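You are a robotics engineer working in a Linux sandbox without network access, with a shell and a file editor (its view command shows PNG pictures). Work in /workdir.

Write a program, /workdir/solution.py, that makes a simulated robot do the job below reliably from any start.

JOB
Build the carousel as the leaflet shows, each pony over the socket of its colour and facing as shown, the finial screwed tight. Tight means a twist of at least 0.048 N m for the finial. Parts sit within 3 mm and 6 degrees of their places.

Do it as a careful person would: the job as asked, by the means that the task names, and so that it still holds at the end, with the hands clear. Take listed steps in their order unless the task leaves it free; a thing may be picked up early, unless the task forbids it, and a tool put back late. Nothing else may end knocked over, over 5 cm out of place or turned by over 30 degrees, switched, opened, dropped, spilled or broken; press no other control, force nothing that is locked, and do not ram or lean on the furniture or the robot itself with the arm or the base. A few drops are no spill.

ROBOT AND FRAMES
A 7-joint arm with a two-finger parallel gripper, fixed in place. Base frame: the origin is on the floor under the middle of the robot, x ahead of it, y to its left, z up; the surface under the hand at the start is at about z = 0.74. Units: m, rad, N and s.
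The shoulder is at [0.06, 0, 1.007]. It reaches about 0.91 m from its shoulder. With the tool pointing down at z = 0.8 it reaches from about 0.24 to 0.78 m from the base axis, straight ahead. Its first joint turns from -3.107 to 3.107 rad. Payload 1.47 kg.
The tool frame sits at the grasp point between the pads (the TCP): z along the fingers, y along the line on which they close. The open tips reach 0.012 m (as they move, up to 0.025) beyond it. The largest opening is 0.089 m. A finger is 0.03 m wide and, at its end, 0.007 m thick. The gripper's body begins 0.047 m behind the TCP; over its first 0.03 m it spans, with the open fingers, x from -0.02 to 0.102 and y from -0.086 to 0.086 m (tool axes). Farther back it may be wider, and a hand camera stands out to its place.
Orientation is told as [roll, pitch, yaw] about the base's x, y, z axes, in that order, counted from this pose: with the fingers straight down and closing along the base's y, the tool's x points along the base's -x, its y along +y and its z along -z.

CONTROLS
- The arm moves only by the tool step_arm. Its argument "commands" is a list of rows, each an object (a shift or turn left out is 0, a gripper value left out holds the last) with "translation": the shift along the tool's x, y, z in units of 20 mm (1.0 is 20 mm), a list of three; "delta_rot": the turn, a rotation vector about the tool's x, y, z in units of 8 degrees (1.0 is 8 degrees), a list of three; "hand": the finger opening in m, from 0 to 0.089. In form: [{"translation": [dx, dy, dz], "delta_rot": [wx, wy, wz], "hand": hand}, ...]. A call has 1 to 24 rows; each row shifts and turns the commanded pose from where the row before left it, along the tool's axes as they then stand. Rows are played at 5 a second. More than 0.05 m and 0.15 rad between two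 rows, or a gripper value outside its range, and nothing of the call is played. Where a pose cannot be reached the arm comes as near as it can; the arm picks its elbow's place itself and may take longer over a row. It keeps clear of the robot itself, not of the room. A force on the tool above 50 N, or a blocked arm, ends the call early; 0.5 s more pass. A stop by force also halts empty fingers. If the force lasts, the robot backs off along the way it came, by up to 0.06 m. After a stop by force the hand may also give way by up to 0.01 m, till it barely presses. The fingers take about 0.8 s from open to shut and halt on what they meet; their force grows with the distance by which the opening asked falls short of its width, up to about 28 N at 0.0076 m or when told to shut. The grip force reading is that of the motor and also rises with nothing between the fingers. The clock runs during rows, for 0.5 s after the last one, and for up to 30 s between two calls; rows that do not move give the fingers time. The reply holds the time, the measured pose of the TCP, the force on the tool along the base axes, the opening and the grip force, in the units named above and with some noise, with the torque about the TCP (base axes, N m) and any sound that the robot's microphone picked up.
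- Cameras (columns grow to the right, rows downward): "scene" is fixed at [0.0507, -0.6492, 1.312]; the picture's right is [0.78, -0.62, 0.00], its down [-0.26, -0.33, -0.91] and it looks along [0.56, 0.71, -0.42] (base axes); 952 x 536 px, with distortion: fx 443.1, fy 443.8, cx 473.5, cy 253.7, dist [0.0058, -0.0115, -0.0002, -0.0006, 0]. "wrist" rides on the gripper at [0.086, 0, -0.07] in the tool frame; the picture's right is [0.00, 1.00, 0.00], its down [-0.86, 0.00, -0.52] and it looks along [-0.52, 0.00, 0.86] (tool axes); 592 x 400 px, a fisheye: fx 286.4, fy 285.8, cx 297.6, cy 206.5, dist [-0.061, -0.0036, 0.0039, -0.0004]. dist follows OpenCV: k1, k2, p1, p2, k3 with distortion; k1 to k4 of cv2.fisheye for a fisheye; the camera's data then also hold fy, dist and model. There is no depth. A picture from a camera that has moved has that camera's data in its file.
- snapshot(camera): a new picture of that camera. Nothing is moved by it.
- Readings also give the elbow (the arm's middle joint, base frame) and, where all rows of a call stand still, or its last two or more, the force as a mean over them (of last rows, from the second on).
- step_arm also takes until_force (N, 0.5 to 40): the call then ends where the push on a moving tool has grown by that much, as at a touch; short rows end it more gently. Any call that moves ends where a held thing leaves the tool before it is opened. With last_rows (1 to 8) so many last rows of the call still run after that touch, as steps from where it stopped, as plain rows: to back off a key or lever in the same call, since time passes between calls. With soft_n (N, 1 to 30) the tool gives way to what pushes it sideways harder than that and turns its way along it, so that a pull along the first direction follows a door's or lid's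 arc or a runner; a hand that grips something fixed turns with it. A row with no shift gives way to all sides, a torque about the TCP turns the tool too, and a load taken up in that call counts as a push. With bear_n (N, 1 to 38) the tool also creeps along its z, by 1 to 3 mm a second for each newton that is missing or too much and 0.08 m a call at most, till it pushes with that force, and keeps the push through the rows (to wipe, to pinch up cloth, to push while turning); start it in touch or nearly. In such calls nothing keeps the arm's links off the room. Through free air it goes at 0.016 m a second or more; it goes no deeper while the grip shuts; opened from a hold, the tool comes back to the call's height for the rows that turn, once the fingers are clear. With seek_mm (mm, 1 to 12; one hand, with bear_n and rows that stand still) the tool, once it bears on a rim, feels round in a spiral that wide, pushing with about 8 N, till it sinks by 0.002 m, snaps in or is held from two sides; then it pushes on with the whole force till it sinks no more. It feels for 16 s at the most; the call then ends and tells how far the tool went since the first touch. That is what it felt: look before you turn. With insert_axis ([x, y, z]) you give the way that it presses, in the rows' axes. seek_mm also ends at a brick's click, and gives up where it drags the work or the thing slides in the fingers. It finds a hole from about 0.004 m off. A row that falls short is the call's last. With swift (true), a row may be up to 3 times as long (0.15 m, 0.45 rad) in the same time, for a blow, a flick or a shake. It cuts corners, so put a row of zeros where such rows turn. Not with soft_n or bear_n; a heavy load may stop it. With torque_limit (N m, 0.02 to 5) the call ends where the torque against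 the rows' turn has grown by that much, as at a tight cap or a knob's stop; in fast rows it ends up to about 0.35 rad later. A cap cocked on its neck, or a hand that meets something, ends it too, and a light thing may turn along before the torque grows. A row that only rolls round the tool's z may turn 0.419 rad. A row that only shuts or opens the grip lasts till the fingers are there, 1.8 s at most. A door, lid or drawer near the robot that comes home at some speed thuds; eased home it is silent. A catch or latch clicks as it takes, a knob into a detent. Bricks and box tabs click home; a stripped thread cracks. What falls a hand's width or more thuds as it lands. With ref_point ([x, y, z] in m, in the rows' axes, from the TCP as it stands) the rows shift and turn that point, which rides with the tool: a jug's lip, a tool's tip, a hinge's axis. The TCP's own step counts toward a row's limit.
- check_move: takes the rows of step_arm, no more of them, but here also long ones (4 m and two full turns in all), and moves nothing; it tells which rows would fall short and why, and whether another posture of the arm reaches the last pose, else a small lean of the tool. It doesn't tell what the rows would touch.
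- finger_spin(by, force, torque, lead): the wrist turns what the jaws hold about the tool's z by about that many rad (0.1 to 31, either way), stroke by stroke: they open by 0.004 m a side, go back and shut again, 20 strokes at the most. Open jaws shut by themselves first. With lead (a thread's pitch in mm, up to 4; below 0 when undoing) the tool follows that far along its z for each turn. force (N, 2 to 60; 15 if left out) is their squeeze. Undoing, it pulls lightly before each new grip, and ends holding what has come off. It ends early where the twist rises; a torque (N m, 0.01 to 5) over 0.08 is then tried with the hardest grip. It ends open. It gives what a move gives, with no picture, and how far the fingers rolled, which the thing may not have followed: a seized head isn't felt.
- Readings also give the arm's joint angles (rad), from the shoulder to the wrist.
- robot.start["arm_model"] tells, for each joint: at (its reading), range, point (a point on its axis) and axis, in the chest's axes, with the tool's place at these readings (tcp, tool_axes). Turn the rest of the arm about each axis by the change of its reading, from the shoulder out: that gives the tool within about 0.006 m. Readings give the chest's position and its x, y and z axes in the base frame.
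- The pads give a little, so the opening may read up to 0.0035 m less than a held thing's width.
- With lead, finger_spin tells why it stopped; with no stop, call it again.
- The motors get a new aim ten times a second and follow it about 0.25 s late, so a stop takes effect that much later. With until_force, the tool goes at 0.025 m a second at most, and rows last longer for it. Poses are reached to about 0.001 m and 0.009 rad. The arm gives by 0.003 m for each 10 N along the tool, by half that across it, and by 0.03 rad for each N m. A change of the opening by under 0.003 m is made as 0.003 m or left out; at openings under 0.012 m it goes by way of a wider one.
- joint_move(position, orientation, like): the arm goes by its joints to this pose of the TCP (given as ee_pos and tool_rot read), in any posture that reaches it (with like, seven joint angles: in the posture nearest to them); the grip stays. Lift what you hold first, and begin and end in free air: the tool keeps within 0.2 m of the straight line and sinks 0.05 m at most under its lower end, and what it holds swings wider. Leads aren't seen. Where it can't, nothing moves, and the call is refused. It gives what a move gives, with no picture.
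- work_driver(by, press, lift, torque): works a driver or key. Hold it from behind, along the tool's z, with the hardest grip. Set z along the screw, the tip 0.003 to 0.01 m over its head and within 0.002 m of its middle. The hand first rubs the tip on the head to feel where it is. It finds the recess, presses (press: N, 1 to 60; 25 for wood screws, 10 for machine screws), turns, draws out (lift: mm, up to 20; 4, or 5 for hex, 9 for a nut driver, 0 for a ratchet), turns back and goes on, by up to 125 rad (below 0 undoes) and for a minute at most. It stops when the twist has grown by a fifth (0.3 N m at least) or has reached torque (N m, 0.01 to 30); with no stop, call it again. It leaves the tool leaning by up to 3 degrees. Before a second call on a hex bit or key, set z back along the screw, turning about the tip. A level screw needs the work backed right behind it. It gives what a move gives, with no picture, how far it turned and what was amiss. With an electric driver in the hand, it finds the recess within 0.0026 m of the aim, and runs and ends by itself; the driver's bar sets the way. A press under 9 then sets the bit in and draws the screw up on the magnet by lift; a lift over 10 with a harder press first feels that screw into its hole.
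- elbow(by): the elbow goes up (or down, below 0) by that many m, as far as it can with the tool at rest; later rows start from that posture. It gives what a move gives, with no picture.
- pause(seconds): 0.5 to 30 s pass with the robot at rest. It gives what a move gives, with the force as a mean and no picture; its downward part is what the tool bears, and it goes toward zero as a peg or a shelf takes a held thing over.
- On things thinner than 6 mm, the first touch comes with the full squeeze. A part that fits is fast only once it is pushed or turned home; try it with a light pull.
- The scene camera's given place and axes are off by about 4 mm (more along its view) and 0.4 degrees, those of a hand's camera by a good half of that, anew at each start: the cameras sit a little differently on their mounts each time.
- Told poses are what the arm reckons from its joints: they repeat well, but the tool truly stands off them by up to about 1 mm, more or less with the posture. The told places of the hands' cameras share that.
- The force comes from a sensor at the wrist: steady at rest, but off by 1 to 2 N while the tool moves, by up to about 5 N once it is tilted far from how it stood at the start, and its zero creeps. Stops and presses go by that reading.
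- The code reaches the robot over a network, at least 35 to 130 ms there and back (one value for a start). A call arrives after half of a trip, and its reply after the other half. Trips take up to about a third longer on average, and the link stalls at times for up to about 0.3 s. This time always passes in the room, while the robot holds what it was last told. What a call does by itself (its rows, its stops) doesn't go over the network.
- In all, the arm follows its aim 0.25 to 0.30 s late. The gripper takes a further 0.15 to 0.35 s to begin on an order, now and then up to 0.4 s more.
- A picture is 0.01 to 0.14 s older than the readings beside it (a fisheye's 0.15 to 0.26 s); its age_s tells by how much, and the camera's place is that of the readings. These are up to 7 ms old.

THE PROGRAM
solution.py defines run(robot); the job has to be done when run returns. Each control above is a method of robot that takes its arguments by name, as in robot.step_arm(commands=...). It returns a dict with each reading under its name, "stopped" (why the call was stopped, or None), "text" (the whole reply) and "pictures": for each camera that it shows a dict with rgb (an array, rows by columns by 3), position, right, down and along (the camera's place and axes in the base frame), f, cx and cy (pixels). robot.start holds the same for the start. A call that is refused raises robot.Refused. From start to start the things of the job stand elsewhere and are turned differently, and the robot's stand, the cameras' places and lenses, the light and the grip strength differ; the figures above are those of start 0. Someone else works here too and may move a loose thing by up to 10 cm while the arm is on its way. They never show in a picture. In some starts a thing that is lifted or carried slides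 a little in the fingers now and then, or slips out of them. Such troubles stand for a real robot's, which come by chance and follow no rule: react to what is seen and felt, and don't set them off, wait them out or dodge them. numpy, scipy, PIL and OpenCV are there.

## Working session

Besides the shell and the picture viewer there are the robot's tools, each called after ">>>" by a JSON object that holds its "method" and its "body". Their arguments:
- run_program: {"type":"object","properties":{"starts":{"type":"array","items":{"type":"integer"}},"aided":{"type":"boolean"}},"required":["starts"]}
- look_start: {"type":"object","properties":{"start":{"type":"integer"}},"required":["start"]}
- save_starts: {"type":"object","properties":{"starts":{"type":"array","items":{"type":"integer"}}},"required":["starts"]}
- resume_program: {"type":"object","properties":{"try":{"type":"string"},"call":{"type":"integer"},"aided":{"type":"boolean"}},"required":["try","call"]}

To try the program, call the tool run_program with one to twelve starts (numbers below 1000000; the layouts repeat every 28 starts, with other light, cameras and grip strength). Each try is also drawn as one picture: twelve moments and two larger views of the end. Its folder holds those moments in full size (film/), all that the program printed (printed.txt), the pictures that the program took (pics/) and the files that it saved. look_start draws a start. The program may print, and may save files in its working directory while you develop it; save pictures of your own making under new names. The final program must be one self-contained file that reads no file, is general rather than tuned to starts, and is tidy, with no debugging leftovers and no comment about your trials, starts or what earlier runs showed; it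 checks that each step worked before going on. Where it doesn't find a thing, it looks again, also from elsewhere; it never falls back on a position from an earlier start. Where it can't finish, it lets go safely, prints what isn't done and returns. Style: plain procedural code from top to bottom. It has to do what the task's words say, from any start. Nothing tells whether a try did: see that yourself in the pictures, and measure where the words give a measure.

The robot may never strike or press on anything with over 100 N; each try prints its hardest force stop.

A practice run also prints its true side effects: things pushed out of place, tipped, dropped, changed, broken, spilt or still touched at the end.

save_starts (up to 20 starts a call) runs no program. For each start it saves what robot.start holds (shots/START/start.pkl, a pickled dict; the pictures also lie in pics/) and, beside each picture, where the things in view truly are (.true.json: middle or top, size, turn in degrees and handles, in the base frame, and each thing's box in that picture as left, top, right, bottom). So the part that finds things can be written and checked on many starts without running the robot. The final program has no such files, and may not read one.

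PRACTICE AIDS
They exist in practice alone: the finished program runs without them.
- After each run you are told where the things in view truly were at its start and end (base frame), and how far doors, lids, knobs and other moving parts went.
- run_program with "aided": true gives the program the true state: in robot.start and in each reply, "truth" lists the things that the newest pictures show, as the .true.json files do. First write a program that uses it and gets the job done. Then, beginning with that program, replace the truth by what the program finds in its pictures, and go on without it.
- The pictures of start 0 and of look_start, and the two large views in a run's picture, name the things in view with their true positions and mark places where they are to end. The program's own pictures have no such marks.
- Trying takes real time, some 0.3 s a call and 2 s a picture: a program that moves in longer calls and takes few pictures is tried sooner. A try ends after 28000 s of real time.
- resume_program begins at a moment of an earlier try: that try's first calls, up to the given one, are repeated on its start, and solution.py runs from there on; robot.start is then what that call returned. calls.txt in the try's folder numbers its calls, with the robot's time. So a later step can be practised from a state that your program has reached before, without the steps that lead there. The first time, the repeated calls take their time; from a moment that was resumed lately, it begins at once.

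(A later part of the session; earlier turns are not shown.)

```bash
cd /workdir && cat src/c_*.py src/d_*.py
```

```text
# ---------------------------------------------------------------- seeing

def project(view, points):
    """Pixel places of points, by the fisheye model."""
    q = (points - view['eye'][:3, 3]) @ view['eye'][:3, :3]
    r = np.hypot(q[..., 0], q[..., 1]) + 1e-12
    angle = np.minimum(np.arctan2(r, q[..., 2]), 1.5)
    bent = angle * np.polyval([*view['dist'][3::-1], 1], angle * angle) / r
    return q[..., :2] * bent[..., None] * view['focal'] + view['middle']


def sample(image, uv, smooth=False):
    uv = uv.astype(np.float32)
    return cv2.remap(image, uv[..., 0], uv[..., 1], cv2.INTER_LINEAR if smooth else cv2.INTER_NEAREST)


def paint(view, image, shape, T, value=None, origin=(0, 0)):
    """Draws a shape into an image, each piece in its colour or all in one value."""
    eye = carry(back(T), view['eye'][:3, 3])
    for p in shape:
        if p['facing'] is None or (eye - p['centre']) @ p['facing'] > 0:
            uv = project(view, carry(T, p['skin' if p['radius'] > 0.04 else 'points'])) - origin
            hull = cv2.convexHull(np.round(uv * 16).astype(np.int32))
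            cv2.fillConvexPoly(image, hull, int(p['colour'] if value is None else value), shift=4)
    return image


def new_view(picture, tool, opening):
    told = frame(Rotation.from_matrix(np.column_stack([picture[k] for k in ('right', 'down', 'along')])).as_matrix(),
                 picture['position'])
    return {'raw': picture['rgb'], 'told': told, 'eye': told @ S['camera error'], 'tool': tool, 'opening': opening,
            'focal': np.array([picture['f'], picture['fy']]), 'middle': np.array([picture['cx'], picture['cy']]),
            'dist': np.array(picture['dist']), 'held': list(S['held'])}


def table_white(views):
    """The colour cast, taken from the grey table that fills most of the ring within the arm's reach."""
    r, a = np.meshgrid(np.linspace(0.38, 0.65, 30), np.linspace(-30, 90, 120) * DEG)
    points = np.dstack([SHOULDER[0] + r * np.cos(a), r * np.sin(a), 0 * r + TABLE])
    rgb = np.vstack([sample(view['raw'], project(view, points)).reshape(-1, 3) for view in views]).astype(float)
    rgb = rgb[rgb.min(1) > 50]
    logs = np.log(rgb / rgb.mean(1, keepdims=True))
    white = np.median(logs, 0)
    for width in (0.1, 0.05, 0.03):
        white = np.median(logs[np.linalg.norm(logs - white, axis=1) < width], 0)
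    return np.exp(white).astype(np.float32)


def develop(view):
    """Names the colour of each pixel, and marks those in which the hand does not hide the room."""
    rgb = view['raw'].astype(np.float32) / S['white']
    hue, sat, value = cv2.split(cv2.cvtColor(cv2.GaussianBlur(rgb, (0, 0), 0.6), cv2.COLOR_RGB2HSV))
    labels = np.zeros(hue.shape, np.uint8)
    vivid = (sat > 0.3) & (sat * value > 9)
    for colour, (low, high) in HUES.items():
        labels[vivid & ((hue - low) % 360 < high - low)] = colour
    labels[(labels == RED) & (sat < 0.38)] = NONE
    warm = vivid & (hue > 18) & (hue < 68)
    labels[warm] = np.where(sat + 0.022 * (np.minimum(hue, 44) - 35) > 0.62, YELLOW, WOOD)[warm]
    plain = np.where(sat < 0.2, value, 0)
    around = np.max([cv2.erode(plain, cv2.circle(np.zeros((2 * r + 1,) * 2, np.uint8), (r, r), r, 1))
                     for r in (6, 9, 13, 18)], 0)
    spots = cv2.dilate(np.where(value < 0.6 * around, around, 0), np.ones((15, 15)))
    labels[(value < 0.68 * spots) & ((sat < 0.3) | (value < 0.4 * spots))] = BORE
    hidden = (cv2.medianBlur(view['raw'].max(2), 9) < 8).astype(np.uint8)
    paint(view, hidden, hand_shape(view['opening'])[:IN_VIEW], view['tool'], 1)
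    for shape, grip in view['held']:
        paint(view, hidden, shape, view['tool'] @ grip, 1)
    view.update(rgb=rgb, labels=labels, clear=cv2.dilate(hidden, np.ones((5, 5), np.uint8)) == 0)
    return view


def first_hit(eye, rays, things):
    """For unit rays from the eye: how far the nearest piece of the things is, and its colour."""
    depth, colour = np.full(len(rays), np.inf), np.zeros(len(rays), int)
    for shape, T in things:
        start, ways = carry(back(T), eye), rays @ T[:3, :3]
        for p in shape:
            to = p['centre'] - start
            near = np.flatnonzero(to @ to - np.maximum(ways @ to, 0) ** 2 < p['radius'] ** 2)
            if len(near):
                slope = ways[near] @ p['planes'][:, :3].T + 1e-12
                t = -(p['planes'][:, :3] @ start + p['planes'][:, 3]) / slope
                enter, leave = np.where(slope < 0, t, 0).max(1), np.where(slope > 0, t, np.inf).min(1)
                hit = (enter < leave) & (enter < depth[near])
                depth[near[hit]], colour[near[hit]] = enter[hit], p['colour']
    return depth, colour


def outline(view, shape, T, others):
    """Points on the visible colour borders of a shape, their outward normals and their colours."""
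    eye = view['eye'][:3, 3]
    found = [np.zeros((0, 7))]
    for p in shape:
        points = carry(T, p['points'])
        way = carry(T, p['centre']) - eye
        along = unit(way)
        depth = (points - eye) @ along
        if p['colour'] == NONE or depth.min() < 0.01 or (p['facing'] is not None
                                                         and T[:3, :3] @ p['facing'] @ along > -0.15):
            continue
        across = unit(np.cross(along, (0.31, 0.83, 0.46)))
        flat = (points - eye) @ np.column_stack([across, np.cross(along, across)]) / depth[:, None]
        loop = cv2.convexHull(flat.astype(np.float32), returnPoints=False)[:, 0]
        loop = np.append(loop, loop[0])
        run = np.append(0, np.cumsum(np.linalg.norm(np.diff(flat[loop], axis=0), axis=1)))
        marks = np.linspace(0, run[-1], int(np.clip(run[-1] * view['focal'][0] / 2.5, 12, 120)), endpoint=False) + 1e-9
        side = np.searchsorted(run, marks) - 1
        a, b = points[loop[side]], points[loop[side + 1]]
        at = a + (b - a) * ((marks - run[side]) / (run[side + 1] - run[side]))[:, None]
        normal = unit(np.cross(b - a, at - eye))
        normal *= -np.sign(normal @ along)[:, None]
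        found.append(np.column_stack([at, normal, np.full(len(at), p['colour'])]))
    found = np.vstack(found)
    uv = project(view, found[:, :3])
    size = np.array(view['raw'].shape[1::-1])
    found = found[((uv > 5) & (uv < size - 6)).all(1) & (np.linalg.norm(uv - size / 2, axis=1) < size[0] / 2 - 12)]
    at, normal, colour = found[:, :3], found[:, 3:6], found[:, 6].astype(int)
    far = np.linalg.norm(at - eye, axis=1)
    step = normal * far[:, None] / view['focal'][0]
    depth, seen = first_hit(eye, unit(np.vstack([at - 1.2 * step, at + 2 * step]) - eye), [(shape, T)] + others)
    n = len(at)
    keep = (seen[:n] == colour) & (seen[n:] != colour) & (depth[n:] > far - 6 * MM) & (depth[:n] > far - 25 * MM)
    return at[keep], normal[keep], colour[keep]


def borders(view, at, normal, colour, reach):
    """How many pixels outward of each outline point its border really lies; NaN where there is none."""
    pixel = np.linalg.norm(at - view['eye'][:3, 3], axis=1, keepdims=True) / view['focal'][0]
    s = np.arange(-reach - 3, reach + 3.1, 0.5)
    uv = project(view, at)
    uv = uv[:, None] + s[:, None] * (project(view, at + normal * pixel) - uv)[:, None]
    rgb = 150 * (sample(view['rgb'], uv, True) / 150) ** 1.8
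    own = (sample(view['labels'], uv) == colour[:, None]).astype(np.float32)
    change = np.roll(rgb, -1, 1) - np.roll(rgb, 1, 1)
    grey = change.mean(2)
    strength = np.hypot(np.linalg.norm(change - grey[..., None], axis=2), 0.3 * grey)
    gate = sum(np.roll(own, k, 1) for k in (2, 3, 4)) * sum(1 - np.roll(own, -k, 1) for k in (2, 3, 4)) / 9
    ivory, bore = colour == IVORY, colour == BORE
    strength[ivory], strength[bore] = np.maximum(-grey[ivory], 0), np.maximum(grey[bore], 0)
    gate[ivory] = np.roll(np.ptp(rgb, axis=2) < 0.35 * rgb.max(2), 4, 1)[ivory]
    merit = strength * (gate > 0.3) * np.sqrt(gate) * (np.abs(s) <= reach) / (1 + (s / reach) ** 2)
    best = merit.argmax(1)
    spot = s[best][:, None]
    for _ in range(3):
        weight = strength ** 2 * np.exp(-0.5 * ((s - spot) / 1.1) ** 2) + 1e-9
        spot = (weight * s).sum(1, keepdims=True) / weight.sum(1, keepdims=True)
    return np.where(merit.max(1) > 0.8, spot[:, 0], np.nan)


def hand_bodies(view, with_held=True):
    held = [(shape, view['tool'] @ grip) for shape, grip in view['held'] if with_held]
    return [(hand_shape(view['opening'])[:IN_VIEW], view['tool'])] + held


def equations(view, shape, T, others, reach, pivot):
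    """Rows that tie the border offsets to a small motion of the shape, to blur, and to a motion of the camera."""
    at, normal, colour = outline(view, shape, T, others)
    if not len(at):
        return np.zeros((0, 13)), np.zeros(0)
    offset = borders(view, at, normal, colour, reach)
    eye, R = view['eye'][:3, 3], view['eye'][:3, :3]
    normal = normal * view['focal'][0] / np.linalg.norm(at - eye, axis=1, keepdims=True)
    return np.hstack([normal, np.cross(at - pivot, normal), np.where(colour == BORE, -1, 1)[:, None],
                      -normal @ R, -np.cross(at - eye, normal) @ R]), offset


def solve(A, offset, prior, so_far, scale):
    """Robust least squares; `prior` weighs the motion made so far back toward zero."""
    A, offset = A[np.isfinite(offset)], offset[np.isfinite(offset)]
    x = np.zeros(A.shape[1])
    for width in (4 * scale, 2 * scale, scale, scale):
        w = 1 / (1 + ((A @ x - offset) / width) ** 2)
        x = np.linalg.solve((A.T * w) @ A + prior, (A.T * w) @ offset - prior @ so_far)
    return x


def nudged(T, x, pivot=None):
    pivot = T[:3, 3] if pivot is None else pivot
    return shift(*(pivot + x[:3])) @ turn(*x[3:6]) @ shift(*-pivot) @ T


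def fit(views, shape, T, slack, others=(), reaches=(8, 4, 2, 2), axes=None, pivot=None):
    """Fits a shape's pose to the views; `slack` tells how freely it may shift along and turn about the axes.

    A pivot is given for a part in the fingers. Returns the pose, the share of the outline that the pictures
    confirm, and the number of outline points.
    """
    both = np.eye(7)
    both[:6, :6] = np.kron(np.eye(2), np.eye(3) if axes is None else axes)
    prior = both @ np.diag(1 / np.maximum([*slack, BLUR], 1e-6) ** 2) @ both.T
    so_far = np.zeros(7)
    for reach in reaches:
        centre = T[:3, 3] if pivot is None else pivot
        rows = [equations(view, shape, T, list(others) + hand_bodies(view, pivot is None), reach, centre)
                for view in views]
        A, offset = np.vstack([a[:, :7] for a, _ in rows]), np.concatenate([b for _, b in rows])
        x = solve(A, offset, prior, so_far, max(0.5, reach / 6))
        T = nudged(T, x, centre)
        so_far[:6] += x[:6]
    return T, (np.abs(A @ x - offset) < 1.2).sum() / max(len(offset), 1), len(offset)


def calibrate(views, parts):
    """Finds how the camera sits on its mount, from parts that stood still while it moved round them."""
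    flat = [1, 1, 1e-6, 1e-6, 1e-6, 1, BLUR]
    prior = np.diag(1 / np.array(flat * len(parts) + [0.5 * MM] * 3 + [0.001] * 3) ** 2)
    so_far = np.zeros(len(prior))
    for reach in (10, 6, 3, 2, 2):
        blocks, offsets = [], []
        for view, (i, part) in product(views, enumerate(parts)):
            others = bodies(without=[part]) + hand_bodies(view)
            rows, offset = equations(view, shape_of(part), part['pose'], others, reach, part['pose'][:3, 3])
            block = np.zeros((len(rows), len(prior)))
            block[:, 7 * i:7 * i + 7], block[:, -6:] = rows[:, :7], rows[:, 7:]
            blocks.append(block)
            offsets.append(offset)
        x = solve(np.vstack(blocks), np.concatenate(offsets), prior, so_far, max(0.6, reach / 5))
        so_far[-6:] += x[-6:]
        for i, part in enumerate(parts):
            part['pose'] = nudged(part['pose'], x[7 * i:])
        S['camera error'] = S['camera error'] @ shift(*x[-6:-3]) @ turn(*x[-3:])
        for view in views:
            view['eye'] = view['told'] @ S['camera error']

# ---------------------------------------------------------------- finding things on the table

ON_TABLE = [0.05, 0.05, 0, 0, 0, 1]


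def shape_of(part):
    return S['shapes'][part['kind']]


def riders(part):
    return [other for other in S['parts'] if other.get('on') is part and other['pose'] is not None]


def whole(part):
    """The shape of a part together with all that stands on it."""
    return sum((moved(shape_of(rider), back(part['pose']) @ rider['pose']) for rider in riders(part)), shape_of(part))


def bodies(without=()):
    return [(shape_of(part), part['pose']) for part in S['parts']
            if part['pose'] is not None and not any(part is other for other in without)]


def rests(kind, fallen):
    """The poses in which a part can lie on the table, at as many yaws as it takes to tell them apart."""
    yaws = {'leaflet': range(0, 360, 10), 'rack': range(0, 360, 10), 'full rack': range(0, 180, 10),
            'column': (0, 30, 60), 'roof': (0, 15, 30, 45)}
    poses = [turn(z=a * DEG) for a in yaws.get(kind, [0] if kind in ROUND else range(0, 360, 15))]
    if fallen and kind.endswith('pony'):
        poses += [T @ turn(x * DEG, y * DEG) for T in poses for x, y in ((-90, 0), (90, 0), (0, 72), (0, -150))]
    elif fallen and (kind in LENGTHS or kind == 'finial'):
        rolls = (22.5, 67.5) if kind == 'column' else (0,)
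        lying = [turn(z=a * DEG) @ turn(y=90 * DEG) @ turn(z=roll * DEG) for roll in rolls
                 for a in range(0, 360 if kind == 'finial' else 180, 10 if kind == 'pole' else 15)]
        poses = lying if kind == 'pole' else poses + lying
    points = np.vstack([p['points'] for p in S['shapes'][kind]])
    return [shift(z=TABLE - carry(T, points)[:, 2].min()) @ T for T in poses]


def top_of(p, T):
    return carry(T, p['points'])[:, 2].max() - TABLE


def unexplained(view, known, level):
    """Where the picture is covered neither by the hand nor by a known thing that rises above this level."""
    covered = np.zeros_like(view['labels'])
    for shape, T in known:
        paint(view, covered, [p for p in shape if p['facing'] is None and top_of(p, T) > level + 2 * MM], T, 1)
    return view['clear'] & (cv2.dilate(covered, np.ones((3, 3), np.uint8)) == 0)


def overlap(view, free, shape, T, colours):
    """Drawn against seen colours round a pose: pixels in common and in all for each colour, and the offset."""
    uv = project(view, carry(T, np.vstack([p['points'][::2] for p in shape if p['colour'] in colours])))
    low = np.maximum(uv.min(0) - 6, 0).astype(int)
    high = np.minimum(uv.max(0) + 7, free.shape[::-1]).astype(int)
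    if (high - low < 8).any():
        return np.zeros((len(colours), 2))
    window = np.s_[low[1]:high[1], low[0]:high[0]]
    drawn = paint(view, np.zeros_like(view['labels'][window]), shape, T, None, low)[free[window]]
    seen = view['labels'][window][free[window]]
    return np.array([[((drawn == c) & (seen == c)).sum(), ((drawn == c) | (seen == c)).sum()] for c in colours])


def likeness(views, frees, shape, T):
    colours = sorted({p['colour'] for p in shape} - {NONE, IVORY})
    common, either = sum(overlap(view, free, shape, T, colours) for view, free in zip(views, frees)).T
    return np.mean(common / (either + 10))


def seeds(views, frees, colour, height, size, count):
    """Places where the views agree that there is a patch of this colour and about this size."""
    cell = 4 * MM
    x, y = np.arange(-0.3, 1.0, cell), np.arange(-0.8, 1.0, cell)
    grid = np.dstack([*np.meshgrid(x, y), np.full((len(y), len(x)), height)])
    hits, looks = 0, 0
    for view, free in zip(views, frees):
        uv = project(view, grid)
        weight = unit(view['eye'][:3, 3] - grid)[..., 2] ** 4
        hits = hits + weight * sample(((view['labels'] == colour) & free).astype(np.float32), uv, True)
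        looks = looks + weight * sample(free.astype(np.float32), uv)
    share = hits / np.maximum(looks, 0.1)
    blob = cv2.GaussianBlur(share, (0, 0), size / cell / 1.6) - cv2.GaussianBlur(share, (0, 0), size / cell * 1.4)
    radius = np.linalg.norm(grid[..., :2] - SHOULDER[:2], axis=2)
    peak = (blob >= cv2.dilate(blob, np.ones((7, 7)))) & (blob > 0.03) & (radius > 0.17) & (radius < 0.95)
    found = grid[peak][np.argsort(-blob[peak])[:count]]
    points, weights = grid[share > 0.5], share[share > 0.5]
    for _ in range(3):
        near = weights * (cdist(found, points) < 2 * size)
        found = (near @ points + 0.01 * found) / (near.sum(1, keepdims=True) + 0.01)
    return found


def climb(views, frees, shape, T, size):
    """Shifts and turns a pose over the table for as long as that makes it look more like the pictures."""
    best = likeness(views, frees, shape, T)
    for step in np.array([0.4, 0.4, 0.2, 0.2, 0.1]):
        for move in np.diag([size, size, 0, 0, 0, 0.5])[[0, 1, 5]] * step:
            for trial in (nudged(T, move), nudged(T, -move)):
                score = likeness(views, frees, shape, trial)
                if score > best:
                    best, T = score, trial
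    return T


def lengthwise(views, shape, T, known):
    """Slides a lying pole to where its colour is; its outline alone hardly tells where it ends."""
    frees = [unexplained(view, known, height_of(shape, T)) for view in views]
    return max((T @ shift(z=along * MM) for along in sorted(range(-30, 31), key=abs)),
               key=lambda pose: likeness(views, frees, shape, pose))


def landmarks(kind):
    """The colour, middle and size of each patch that a search for this kind of part can start from."""
    shape = S['shapes'][kind]
    colour = BORE if kind == 'ring' else next(p['colour'] for p in shape if p['colour'])
    groups = [shape[1:2], shape[3:4], shape[6:]] if kind == 'leaflet' else [
        [p for p in shape if p['colour'] == colour]]
    for group in groups:
        points = np.vstack([p['skin'] for p in group])
        middle = points.mean(0)
        size = np.linalg.norm(points - middle, axis=1).mean()
        yield group[0]['colour'], middle, min(size, 0.02 if kind in ('pole', 'column') else 0.06)


def find_among(poses, part, views, known, ledge=None):
    """The best match for the part in one of these rest poses, anywhere on the table or on the ledge, and its score."""
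    shape, level = whole(part), top_of(*ledge) if ledge else 0
    poses = [shift(z=level) @ T for T in poses]
    frees = [unexplained(view, known, level) for view in views]
    trials = []
    for colour, middle, size in landmarks(part['kind']):
        heights = [round(carry(T, middle)[2], 3) for T in poses]
        for height, seed in [(z, seed) for z in set(heights) for seed in seeds(views, frees, colour, z, size, 5)]:
            if ledge and clearance(ledge[:1], ledge[1], np.array([[*seed[:2], TABLE + level - MM]])) > 0:
                continue
            order = np.argsort([np.linalg.norm(view['eye'][:3, 3] - seed)
                                - sample(view['clear'] * 1.0, project(view, seed[None, None])).item()
                                for view in views])[:2]
            best = [views[i] for i in order], [frees[i] for i in order]
            tries = [shift(*(seed - carry(T, middle))[:2]) @ T for T, z in zip(poses, heights) if z == height]
            scores = [likeness(*best, shape, T) for T in tries]
            trials += [(scores[i], tries[i], best, size) for i in np.argsort(scores)[::-1][:5]]
    results = [(None, 0)]
    for _, T, best, size in sorted(trials, key=lambda trial: -trial[0])[:10]:
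        T, share, _ = fit(best[0], shape, climb(*best, shape, T, size), ON_TABLE, known, (8, 4, 2))
        results.append((T, np.sqrt(likeness(views, frees, shape, T) * share)))
    return max(results, key=lambda result: result[1])


def find(part, views, fallen):
    """The likeliest pose of the part that no other known thing accounts for, and how like it looks there.

    A small part that has fallen may also lie on the rack or on the deck.
    """
    known, poses = bodies(without=[part] + riders(part)), rests(part['kind'], fallen)
    ledges = [(p, T) for shape, T in known for p in shape if p['colour'] == WOOD and p['radius'] > 0.06]
    small = fallen and max(p['radius'] for p in shape_of(part)) < 0.06
    return max((find_among(poses, part, views, known, ledge) for ledge in [None] + ledges * bool(small)),
               key=lambda result: result[1])
```

```bash
cd /workdir && cat src/e_*.py src/f_*.py src/g_*.py
```

```text
# ---------------------------------------------------------------- moving

def about(axis, angles):
    return Rotation.from_rotvec(np.outer(angles, np.eye(3)[axis])).as_matrix()


def forward(q):
    """Tool poses, elbows and wrists for rows of joint angles, the third joint being kept at zero."""
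    upper = about(2, q[:, 0]) @ about(1, q[:, 1])
    fore = upper @ about(1, q[:, 3])
    hand = fore @ about(2, q[:, 4]) @ about(1, q[:, 5])
    elbow = SHOULDER + upper @ UPPER_ARM
    wrist = elbow + fore @ FOREARM
    T = np.tile(np.eye(4), (len(q), 1, 1))
    T[:, :3, :3] = hand @ about(2, q[:, 6] + np.pi)
    T[:, :3, 3] = wrist + hand @ WRIST_TO_TOOL
    return T, elbow, wrist


def inverse(poses):
    """Joint angles for tool poses, and their strain: 0 is easy, and from 1 on a pose is out of reach."""
    T = np.array(poses)
    a, b = np.linalg.norm(UPPER_ARM), np.linalg.norm(FOREARM)
    bend_a, bend_b = np.arctan2(UPPER_ARM[0], UPPER_ARM[2]), np.arctan2(FOREARM[0], FOREARM[2])
    R = T[:, :3, :3] * [-1, -1, 1]
    flange = T[:, :3, 3] - WRIST_TO_TOOL[2] * R[:, :, 2] - SHOULDER
    q, wrist = np.zeros((len(T), 7)), flange
    for _ in range(16):
        span = np.linalg.norm(wrist, axis=1)
        d = np.clip(span, 0.1, a + b - 1e-4)
        q[:, 0] = np.arctan2(wrist[:, 1], wrist[:, 0])
        q[:, 1] = np.arccos(wrist[:, 2] / span) - np.arccos((a * a + d * d - b * b) / (2 * a * d)) - bend_a
        q[:, 3] = np.arccos((d * d - a * a - b * b) / (2 * a * b)) + bend_a - bend_b
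        M = (about(2, q[:, 0]) @ about(1, q[:, 1] + q[:, 3])).transpose(0, 2, 1) @ R
        q[:, 4] = np.arctan2(M[:, 1, 2], M[:, 0, 2])
        q[:, 5] = np.arccos(np.clip(M[:, 2, 2], -1, 1))
        q[:, 6] = np.arctan2(M[:, 2, 1], -M[:, 2, 0])
        link = R[:, :, 0] * np.cos(q[:, 6:]) - R[:, :, 1] * np.sin(q[:, 6:])
        wrist, before = flange - WRIST_TO_TOOL[0] * link, wrist
    strains = [(span - 0.58) / 0.058, (0.3 - span) / 0.07, (0.26 - np.hypot(wrist[:, 0], wrist[:, 1])) / 0.1,
               (np.abs(q[:, 6]) - 2.4) / 0.5, (0.7 - q[:, 5]) / 0.35, (q[:, 5] - 2.3) / 0.4,
               (np.abs(q[:, 4]) - 1.2) / 0.6, (np.abs(q[:, 0]) - 2.4) / 0.4,
               np.linalg.norm(wrist - before, axis=1) / MM]
    return q, np.max(strains, 0)


def room(without=()):
    """Points on the surfaces of all known things, and of the robot's own stand."""
    things = bodies(without) + [(S['shapes']['stand'], shift(*SHOULDER))]
    return np.vstack([carry(T, p['skin']) for shape, T in things for p in shape if p['facing'] is None])


def clearance(shape, T, points):
    """How far a shape stays from the points, up to 3 cm."""
    local = carry(back(T), points[np.abs(points - T[:3, 3]).max(1) < 0.36])
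    least = 0.03
    for p in shape:
        if p['facing'] is None:
            offset = local - p['centre']
            near = local[np.einsum('ij,ij->i', offset, offset) < (p['radius'] + least) ** 2]
            least = (near @ p['planes'][:, :3].T + p['planes'][:, 3]).max(1).min(initial=least)
    return least


def height_of(shape, T):
    """How far a shape's lowest point is above the table."""
    return min(carry(T, p['points'])[:, 2].min() for p in shape) - TABLE


def leeway(T, points):
    """How far the hand and what it holds would be from the table and the points, with the tool at T."""
    moving = [(hand_shape(S['opening']), T)] + [(shape, T @ grip) for shape, grip in S['held']]
    return min(min(clearance(shape, at, points), height_of(shape, at)) for shape, at in moving)


def forearm_clear(q, points):
    _, elbow, wrist = forward(q)
    tall = points[points[:, 2] > wrist[:, 2].min() - 0.08]
    centres = np.vstack([wrist + t * (elbow - wrist) for t in (0, 0.2, 0.4, 0.6)])
    tall = tall[np.linalg.norm(tall[:, :2] - SHOULDER[:2], axis=1) > 0.12]
    return centres[:, 2].min() > TABLE + 0.08 and (not len(tall) or cdist(centres, tall).min() > 0.08)


def heard(reply):
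    """Takes in the readings of a move, and tells whether it ran to its end."""
    S['now'], S['opening'] = reply, reply['grip_width']
    S['tool'] = frame(Rotation.from_euler('xyz', reply['tool_rot']).as_matrix() * [-1, 1, -1], reply['ee_pos'])
    if reply.get('stopped'):
        S['aim'] = S['tool']
    if S['held'] and ('left the tool' in (reply.get('stopped') or '') or S['opening'] < S['width'] - 4 * MM):
        S['held'], S['aim'] = [], S['tool']
        set_fingers(S['width'] + RELEASE)
        raise RuntimeError('it slipped from the fingers')
    return not reply.get('stopped')


def between(A, B, step=0.04):
    """Evenly spaced poses on the straight way from A to B, ending with B."""
    D = back(A) @ B
    spin = spin_of(D)
    count = int(max(np.linalg.norm(D[:3, 3]) / step, np.linalg.norm(spin) / 0.14)) + 1
    return [A @ shift(*D[:3, 3] * t) @ turn(*spin * t) for t in np.arange(1, count + 1) / count]


def follow(poses, step=0.04, **options):
    """Moves the tool along straight lines through the poses, and tells whether it got to the end."""
    way = [S['aim']]
    for T in poses:
        way += between(way[-1], T, step)
    rows = [{'translation': (D[:3, 3] / 0.02).tolist(), 'delta_rot': (spin_of(D) / (8 * DEG)).tolist()}
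            for D in (back(A) @ B for A, B in zip(way, way[1:]))]
    S['aim'] = way[-1]
    return all(heard(S['robot'].step_arm(commands=rows[i:i + 24], **options)) for i in range(0, len(rows), 24))


def set_fingers(opening):
    heard(S['robot'].step_arm(commands=[{'hand': float(np.clip(opening, 0, OPEN))}]))


def settle(T):
    """Puts the arm, which is at or near T, into the posture that all planning counts on."""
    angles = Rotation.from_matrix(T[:3, :3] * [-1, 1, -1]).as_euler('xyz')
    S['aim'] = T
    try:
        return heard(S['robot'].joint_move(position=T[:3, 3].tolist(), orientation=angles.tolist(),
                                           like=inverse([T])[0][0].tolist()))
    except S['robot'].Refused:
        return True


def raised(T, height):
    """The pose lifted to a height, and drawn toward the robot as far as its reach demands."""
    inward = unit(np.append(SHOULDER[:2] - T[:2, 3], 0))
    lift = max(height - T[2, 3], 0)
    poses = [shift(*inward * d + (0, 0, lift)) @ T for d in np.arange(0, 1.5 * lift + 1e-9, 0.01)]
    return poses[np.argmax(inverse(poses)[1] < 0.95)]


def ascent(T, height, points):
    """The upper end of a clear way from T up to the height, plumb if that can be; None if there is no way."""
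    need = min(leeway(T, points) - 3 * MM, 8 * MM)
    for slant in np.array([(0, 0), (1, 0), (-1, 0), (0, 1), (0, -1)]) * 0.6 * max(height - T[2, 3], 0):
        way = between(T, raised(shift(*slant) @ T, height), 0.015)
        if inverse(way[-1:])[1][0] < 1.3 and all(leeway(pose, points) > need for pose in way):
            return way[-1]
    return None


def route(goal, berth=15 * MM):
    """The lowest way to the goal that is clear: up, across by the joints, and down. None if there is none."""
    points = room()
    least = [min(leeway(T, points) - 3 * MM, berth) for T in (S['aim'], goal)]
    low = min(S['aim'][2, 3], goal[2, 3])
    for height in np.arange(low, 1.22, 0.025):
        start, end = ascent(S['aim'], height, points), ascent(goal, height, points)
        if start is None or end is None:
            continue
        q = inverse([start, end])[0]
        count = int(np.abs((q[1] - q[0]) * [1.3, 1.5, 1, 1.3, 1, 1, 1]).max() / 0.11) + 1
        across = list(forward(np.linspace(*q, 3 * count + 1))[0])
        q, strain = inverse(across + between(end, goal, 0.015))
        need = max(least) if count > 2 else min(least)
        if strain.max() < 1.3 and forearm_clear(q, points) and all(leeway(T, points) > need for T in across):
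            return [start] + across[3:-1:3] + [end]
    return None


def travel(goal):
    """Goes to the goal. A held part may slide down in the fingers, so it gets more room and comes down gently."""
    way = (S['held'] and route(goal, 25 * MM)) or route(goal)
    if way is None:
        raise RuntimeError('there is no clear way')
    gently = {'until_force': 6} if S['held'] else {}
    if not (follow(way) and settle(way[-1]) and (np.allclose(way[-1], goal) or follow([goal], **gently))):
        raise RuntimeError('the arm was stopped on its way')


def look():
    heard(S['robot'].pause(seconds=0.5))
    view = new_view(S['robot'].snapshot(camera='wrist')['pictures']['wrist'], S['tool'], S['opening'])
    return develop(view) if 'white' in S else view


# ---------------------------------------------------------------- choosing a grip

def family(kind):
    return 'pony' if kind.endswith('pony') else kind


def pad_places(kind, upright, final):
    """Where the pads can close on a part: extra cost, width, the points that they touch, a frame, and aims in it.

    An aim tells how far ahead and how high in that frame the pads go, the tool's yaw and tilt, and how far
    the aim lies aside on the pads and behind their tips.
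    """
    width, low, high, heights = GRIPS[family(kind)]
    line = np.outer(np.arange(low, high, 0.5) + 0.25, (0, 0, MM))
    centred = line - line.mean(0)
    tilts = [a for a in range(-60, 61, 5) if upright or abs(a) > 25]
    tilts += [] if upright or final else [-90, -75, 75, 90]
    sides, depths = (-10, -5, 0, 5, 10), (12, 8, 5, 3, 2)
    if family(kind) == 'pony':
        flank = np.vstack([p['skin'][p['skin'][:, 1] > 7.9 * MM] for p in S['shapes'][kind] if p['colour']])
        yield 0, 16, flank, np.eye(4), product((-12, 0, 12, 18, 24), (24, 30, 36, 42), (0, 180), tilts, [0], [12])
        if not final:
            yield 30, width, line, np.eye(4), product([-4], heights, (-90, 90), tilts, sides, depths)
        for side in () if upright or final else (-90, 90):
            rump = shift(-15 * MM, 0, 15.5 * MM) @ turn(x=side * DEG)
            yield 30, 31, carry(rump, centred), rump, product([0], [0], (0, 180), range(-30, 31, 10), [0], [5])
    elif kind == 'finial' and final:
        yield 0, width, line, np.eye(4), product([0], heights, [0], [0], [0], [8, 7])
    else:
        if kind == 'pole' and not upright:
            heights += (98,) if final else (98, 52)
        yield 0, width, line, np.eye(4), product([0], heights, [0], tilts, sides, depths)
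    if kind.endswith('bead') and not upright and not final:
        end_on = shift(z=LENGTHS[kind] / 2 * MM) @ turn(x=90 * DEG)
        yield 30, LENGTHS[kind], carry(end_on, centred), end_on, product([0], [0], (0, 180), [0], sides, [7])


@cache
def holds(kind, upright, final):
    """Ways to have a part between the pads, as (cost, tool pose in the part's frame, width)."""
    own = np.vstack([p['skin'] for p in S['shapes'][kind] if p['facing'] is None])
    found = []
    for extra, width, contact, lie, aims in pad_places(kind, upright, final):
        reach = finger_reach((width - 1) * MM) / MM
        hand = hand_shape((width - 1) * MM)[2:] + hand_shape(width * MM + RELEASE)[:2]
        for ahead, height, yaw, tilt, side, depth in aims:
            G = (lie @ shift(ahead * MM, 0, height * MM) @ aim(yaw * DEG, tilt * DEG)
                 @ shift(side * MM, 0, (depth - reach) * MM))
            x, _, z = carry(back(G), contact).T / MM
            inside = np.min([reach - z, 36 - reach + z, 15 - np.abs(x), (11 - np.abs(x) + 0.8 * (reach - z)) / 1.3], 0)
            touch = np.clip(inside / 2, 0, 1).sum() / 2
            if touch > 2 and clearance(hand, G, own) > 1.5 * MM:
                cost = extra + 0.25 * abs(tilt) + 0.25 * abs(tilt - 25) + abs(side) + 200 / touch + 0.2 * abs(ahead)
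                found.append((cost + 0.2 * abs(height - GRIPS[family(kind)][3][0]), G, width * MM))
    return found


def stand_off(T, distance, width):
    """The tool drawn back from a grip: upward, but along its fingers where they are under a pony's chin and tail."""
    return T @ shift(z=-distance) if width > LENGTHWISE else shift(z=distance) @ T


def hand_gap(hand, T, points):
    """The hand's clearance, in which the slim fingertips may come nearer than the rest."""
    return min(2.5 * clearance(hand[:2], T, points), clearance(hand[2:], T, points), AMPLE)


def workable(poses, width, extras, roll=0):
    """Which of these tool poses come from above, have the pads about level, and keep the hand off the table."""
    poses = np.array(poses)
    corners = np.vstack([p['points'] for extra in extras for p in hand_shape(width + extra)])
    lowest = (poses[:, 2, :3] @ corners.T).min(1) + poses[:, 2, 3] - TABLE
    level = np.abs(poses[:, 2, 1]) < 0.15 + abs(roll) * DEG
    return np.flatnonzero((poses[:, 2, 2] < -0.45) & level & (lowest > TIP_GAP))


def stance(poses, lift, width, extras, points, ample, roll=0):
    """Which of these tool poses is easiest and leaves the hand room to come and go from above, and its cost."""
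    poses, usable = np.array(poses), workable(poses, width, extras, roll)
    hands = [hand_shape(width + extra) for extra in extras]
    best = np.inf, None
    if len(usable):
        q, strain = inverse([*poses[usable], *(shift(z=lift) @ poses[usable])])
        strain = np.maximum(strain.reshape(2, -1).max(0), 0)
        costs = 25 * strain ** 2 + np.abs(q[:len(usable), 6]) + 4 * np.abs(q[:len(usable), 4])
        for i in np.argsort(costs):
            gap, cost = ample, costs[i] if strain[i] < 1 else np.inf
            T = poses[usable[i]]
            way = [shift(z=lift * t) @ T for t in (0.25, 0.6, 1)] + [stand_off(T, 0.045, width)]
            for hand, pose in [(hand, T) for hand in hands] + [(hands[0], pose) for pose in way]:
                if cost < best[0] - 1:
                    gap = min(gap, hand_gap(hand, pose, points))
                    cost = costs[i] + 0.15 / gap - 0.15 / ample if gap > MARGIN else np.inf
            if cost < best[0] - 1 and forearm_clear(q[i:i + 1], points):
                best = cost, usable[i]
    return best


def choose_grip(part, P, seats, lift, final):
    """The tool's poses for taking a part from P and for setting it on one of the seats, or None if there are none.

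    A final grip has to clear the spike, the rod or pole that the part goes on. A pony that is only to be moved
    may be taken with the hand rolled, so that it tips into line with the pads.
    """
    kind = part['kind']
    spins = [turn(z=a * DEG) for a in SPINS.get(family(kind), range(0, 360, 15))]
    upright = lean_of(P) < 20 * DEG
    ends = [P]
    if kind in LENGTHS and not upright:
        ends.append(P @ shift(z=LENGTHS[kind] * MM) @ turn(np.pi * np.cos(np.pi / 8), np.pi * np.sin(np.pi / 8)))
    points = room(without=[part])
    spike = carry(back(seats[0]), points)
    spike = spike[(np.hypot(*spike.T[:2]) < (0.11 if family(kind) == 'pony' else 0.011)) & (spike[:, 2] > 0)]
    slides = SLIDES.get(kind, [0]) if final else DROPS.get(kind, [0])
    rolls = (0, -10, 10, -18, 18, -26, 26) if family(kind) == 'pony' and upright and not final else (0,)
    sides = [turn(z=a * DEG) for a in (range(0, 180, 15) if kind == 'deck' else [0])]
    openings = (APPROACH, RELEASE) if upright else (APPROACH, RELEASE, NARROW)
    options = []
    for (cost, G, width), slide in product(holds(kind, upright, final), slides):
        gap = hand_gap(hand_shape(width + RELEASE), shift(z=slide * MM) @ G, spike) if final else AMPLE
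        if gap > MARGIN:
            cost += 0.15 / gap + 0.25 * slide + 6 * bool(slide)
            options += [(cost + 1.5 * abs(roll) + 25 * rank, gap, side @ G, width, slide, roll, wider + abs(roll) * MM)
                        for side, roll, (rank, wider) in product(sides, rolls, enumerate(openings))
                        if not roll or (width < LENGTHWISE and wider == APPROACH)]
    best, tried = (np.inf, None), {}
    for cost, gap, G, width, slide, roll, wider in sorted(options, key=lambda option: option[0]):
        direction = (*G[:3, 1:3].round(2).flat, roll, wider)
        if cost > best[0] - 3 or tried.get(direction, 0) > 2:
            continue
        tip = carry(G, np.array([0, 0, finger_reach(width)]))
        tipped = shift(*tip) @ turn(x=roll * DEG) @ shift(*-tip)
        takes = [end @ spin @ tipped @ G for end in ends for spin in spins]
        goals = [shift(z=slide * MM) @ seat @ spin @ G for seat in seats for spin in spins]
        if not (len(workable(takes, width, (wider, -MM), roll)) and len(workable(goals, width, (RELEASE, -MM)))):
            continue
        tried[direction] = tried.get(direction, 0) + 1
        taking, i = stance(takes, RISE, width, (wider, -MM), points, AMPLE, roll)
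        if cost + taking < best[0]:
            setting, j = stance(goals, lift - slide * MM, width, (RELEASE, -MM), points, gap)
            if cost + taking + setting < best[0]:
                best = cost + taking + setting, {
                    'pose': ends[i // len(spins)], 'take': takes[i], 'tipped': tipped, 'goal': goals[j],
                    'rest': goals[j] @ back(spins[i % len(spins)] @ G), 'width': width, 'open': width + wider,
                    'slide': slide * MM, 'choice': j // len(spins)}
    return best[1]


# ---------------------------------------------------------------- looking round

def parts_of(kind):
    return [part for part in S['parts'] if part['kind'] == kind]


def bearing(point):
    return np.arctan2(point[1], point[0] - SHOULDER[0])


def look_at(point, distance, yaw, tilts=(0, 15, -15, 30)):
    """Takes a picture of the point from a clear place, with the camera on about this side of it."""
    points = room()
    for turned, tilt, more in sorted(product(np.arange(-180, 180, 20), tilts, (0, 0.04, 0.08, 0.14)),
                                     key=lambda c: abs(c[0]) + abs(c[1] - tilts[0]) + 400 * c[2]):
        T = shift(*point) @ aim(yaw + turned * DEG, tilt * DEG) @ shift(*-(CAMERA + (distance + more) * SIGHT))
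        if inverse([T])[1][0] < 0.9 and leeway(T, points) > 0.02 and route(T):
            travel(T)
            return look()
    raise RuntimeError('there is no place to look from')


def survey(radius, height, first, yaw, tilt):
    """Pictures from an arc over the table, leaving out the places that the hand can't get to."""
    views = []
    for azimuth in np.arange(first, 61 - first, 30) * DEG:
        T = shift(SHOULDER[0], 0, height) @ turn(z=azimuth) @ shift(radius) @ aim(yaw * DEG, tilt * DEG)
        if leeway(T, room()) > 0.02 and route(T):
            travel(T)
            views.append(look())
    return views


def place(part, T):
    """Notes a part's new pose; what stands on it goes with it."""
    for rider in riders(part):
        rider['pose'] = T @ back(part['pose']) @ rider['pose']
    part['pose'] = T


def measure(part, views, slack=None):
    """Fits a part's pose to the pictures, and tells whether they show it there."""
    if slack is None:
        slack = [5 * MM, 5 * MM, 0.1 * MM, 0, 0, 0 if part['kind'] in ROUND and lean_of(part['pose']) < 0.3 else 0.3]
    shape, group = (whole(part), riders(part)) if part['kind'] == 'rack' else (shape_of(part), [])
    known = bodies(without=[part] + group)
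    T, share, count = fit(views, shape, part['pose'], slack, known)
    if part['kind'] == 'pole':
        T, share, count = fit(views, shape, lengthwise(views, shape, T, known), slack, known, (4, 2, 2))
    if share > 0.45 and count > 15:
        place(part, T)
    return share > 0.45 and count > 15


def shown(part, views, T):
    """The share of the part's outline at T that the pictures confirm; 0.3 if they have no good sight of it."""
    _, share, count = fit(views, shape_of(part), T, [MM, MM, MM, 0, 0, 0], bodies(without=[part]), (4, 2))
    return share if count > 25 else 0.3


def measure_pole(pole, seat, views):
    """Finds how a pole leans in its socket, which has play; gives the share of its outline that was seen."""
    others, slack = bodies(without=[pole]), [0.3 * MM, 0.3 * MM, 0.2 * MM, 0.015, 0.015, 0]
    leans = [(0, 0)] + [(r * np.cos(a), r * np.sin(a)) for r, count in ((2.3 * DEG, 6), (4.6 * DEG, 12))
                        for a in np.arange(count) * 2 * np.pi / count]
    fits = [fit(views, shape_of(pole), seat @ turn(*lean), slack, others, (4, 2, 2)) for lean in leans]
    pole['pose'], share, _ = max(fits, key=lambda found: found[1] - lean_of(found[0]))
    return share


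def resemblance(part, views, T):
    """How well the pictures agree that the part is at T."""
    shape, known = whole(part), bodies(without=[part] + riders(part))
    T, share, _ = fit(views, shape, T, ON_TABLE, known, (4, 2))
    frees = [unexplained(view, known, height_of(shape, T)) for view in views]
    return np.sqrt(likeness(views, frees, shape, T) * share)


def pole_lie(pole, views, P):
    """How a fallen pole near P lies, flat or propped up on something, and how like it looks there."""
    shape, known = shape_of(pole), bodies(without=[pole])
    middle, hinge = carry(P, shape[0]['centre']), np.cross((0, 0, 1), P[:3, 2])
    starts = [nudged(P, np.array([0, 0, rise * MM, *hinge * tilt * DEG]), middle)
              for rise, tilt in product((8, 20), (-18, -6, 6, 18))]
    fits = [fit(views, shape, T, [0.01] * 3 + [0.2] * 3, known, (14, 8, 4, 2, 2)) for T in starts]
    poses = [lengthwise(views, shape, T, known) for T in (P, max(fits, key=lambda found: found[1])[0])]
    flat, propped = (resemblance(pole, views, T) for T in poses)
    return (poses[1], propped) if propped > flat + 0.08 else (poses[0], flat)


def look_closer(part):
    """Tells from three sides how a fallen part lies, since that is easily mistaken from afar."""
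    middle = carry(part['pose'], shape_of(part)[0]['centre'])
    views = [look_at(middle, 0.2, bearing(middle) + yaw * DEG, (-15, 0, 15)) for yaw in (130, 0, -130)]
    T, score = find(part, views, True)
    if part['kind'] == 'pole' and T is not None:
        T, score = pole_lie(part, views, T)
    part['pose'] = T if score > LIKE else None


def locate(part, views, fallen):
    """Looks for a part whose place isn't known; for a pole, the rack's empty slots are tried first."""
    for rack, slot in product(parts_of('rack'), SLOTS if part['kind'] == 'pole' else ()):
        T = rack['pose'] @ slot
        if not any(np.allclose(T, pole['pose'], atol=MM) for pole in riders(rack)) and shown(part, views, T) > 0.4:
            part.update(pose=T, on=rack)
            return
    T, score = find(part, views, fallen)
    part.update(pose=T if score > LIKE else None, on=None)
    if fallen and score > LIKE:
        attempt('looking closer', look_closer, part)


def search(views, fallen):
    """Finds the things whose places aren't known, and looks again from elsewhere while one is missing."""
    for tour in TOURS[1:] + [None]:
        for part in S['parts']:
            if part['pose'] is None and 'step' not in part:
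                locate(part, views, fallen)
        if tour is None or all(part['pose'] is not None or 'step' in part for part in S['parts']):
            return
        views = views + survey(*tour)


def take_stock():
    """Finds all things, and how the camera sits on the hand."""
    follow([raised(S['aim'], TOURS[0][1])])
    S['parts'] = [{'kind': kind, 'pose': None} for kind in STOCK]
    views = survey(*TOURS[0])
    S['white'] = table_white(views)
    views = [develop(view) for view in views]
    search(views, False)
    foot, deck, roof, rack = (parts_of(kind)[0] for kind in ('foot', 'deck', 'roof', 'full rack'))
    if any(part['pose'] is None for part in (foot, deck, roof, rack)):
        raise RuntimeError('not all parts are to be seen')
    S['base'] = foot
    S['ground'] = ConvexHull([T[:2, 3] for _, T in bodies()]).equations
    close = [[look_at(part['pose'][:3, 3], distance, bearing(part['pose'][:3, 3]) + yaw * DEG) for yaw in yaws]
             for part, distance, yaws in ((deck, 0.2, (130, 0, -130)), (foot, 0.3, (-135, -45, 45, 135)))]
    calibrate(views + close[0] + close[1], [foot, deck, roof])
    for part in S['parts']:
        if part['pose'] is not None:
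            measure(part, views)
    if not (measure(deck, close[0]) and measure(foot, close[1])):
        raise RuntimeError('things have moved')
    rack['kind'] = 'rack'
    S['parts'] += [{'kind': 'pole', 'pose': rack['pose'] @ slot, 'on': rack} for slot in SLOTS]


def restock():
    """Looks over the whole table anew, for what has fallen or has been moved."""
    views = survey(*TOURS[0])
    for part in S['parts']:
        if part['pose'] is not None and not part.get('on') and part['kind'] != 'leaflet':
            measure(part, views)
            like = resemblance(part, views, part['pose'])
            if part is S['base'] or part['kind'] == 'rack':
                T, score = find(part, views, False)
                if score > max(like + 0.05, LIKE):
                    place(part, T)
            elif like < LIKE:
                part['pose'] = None
    search(views, True)
```

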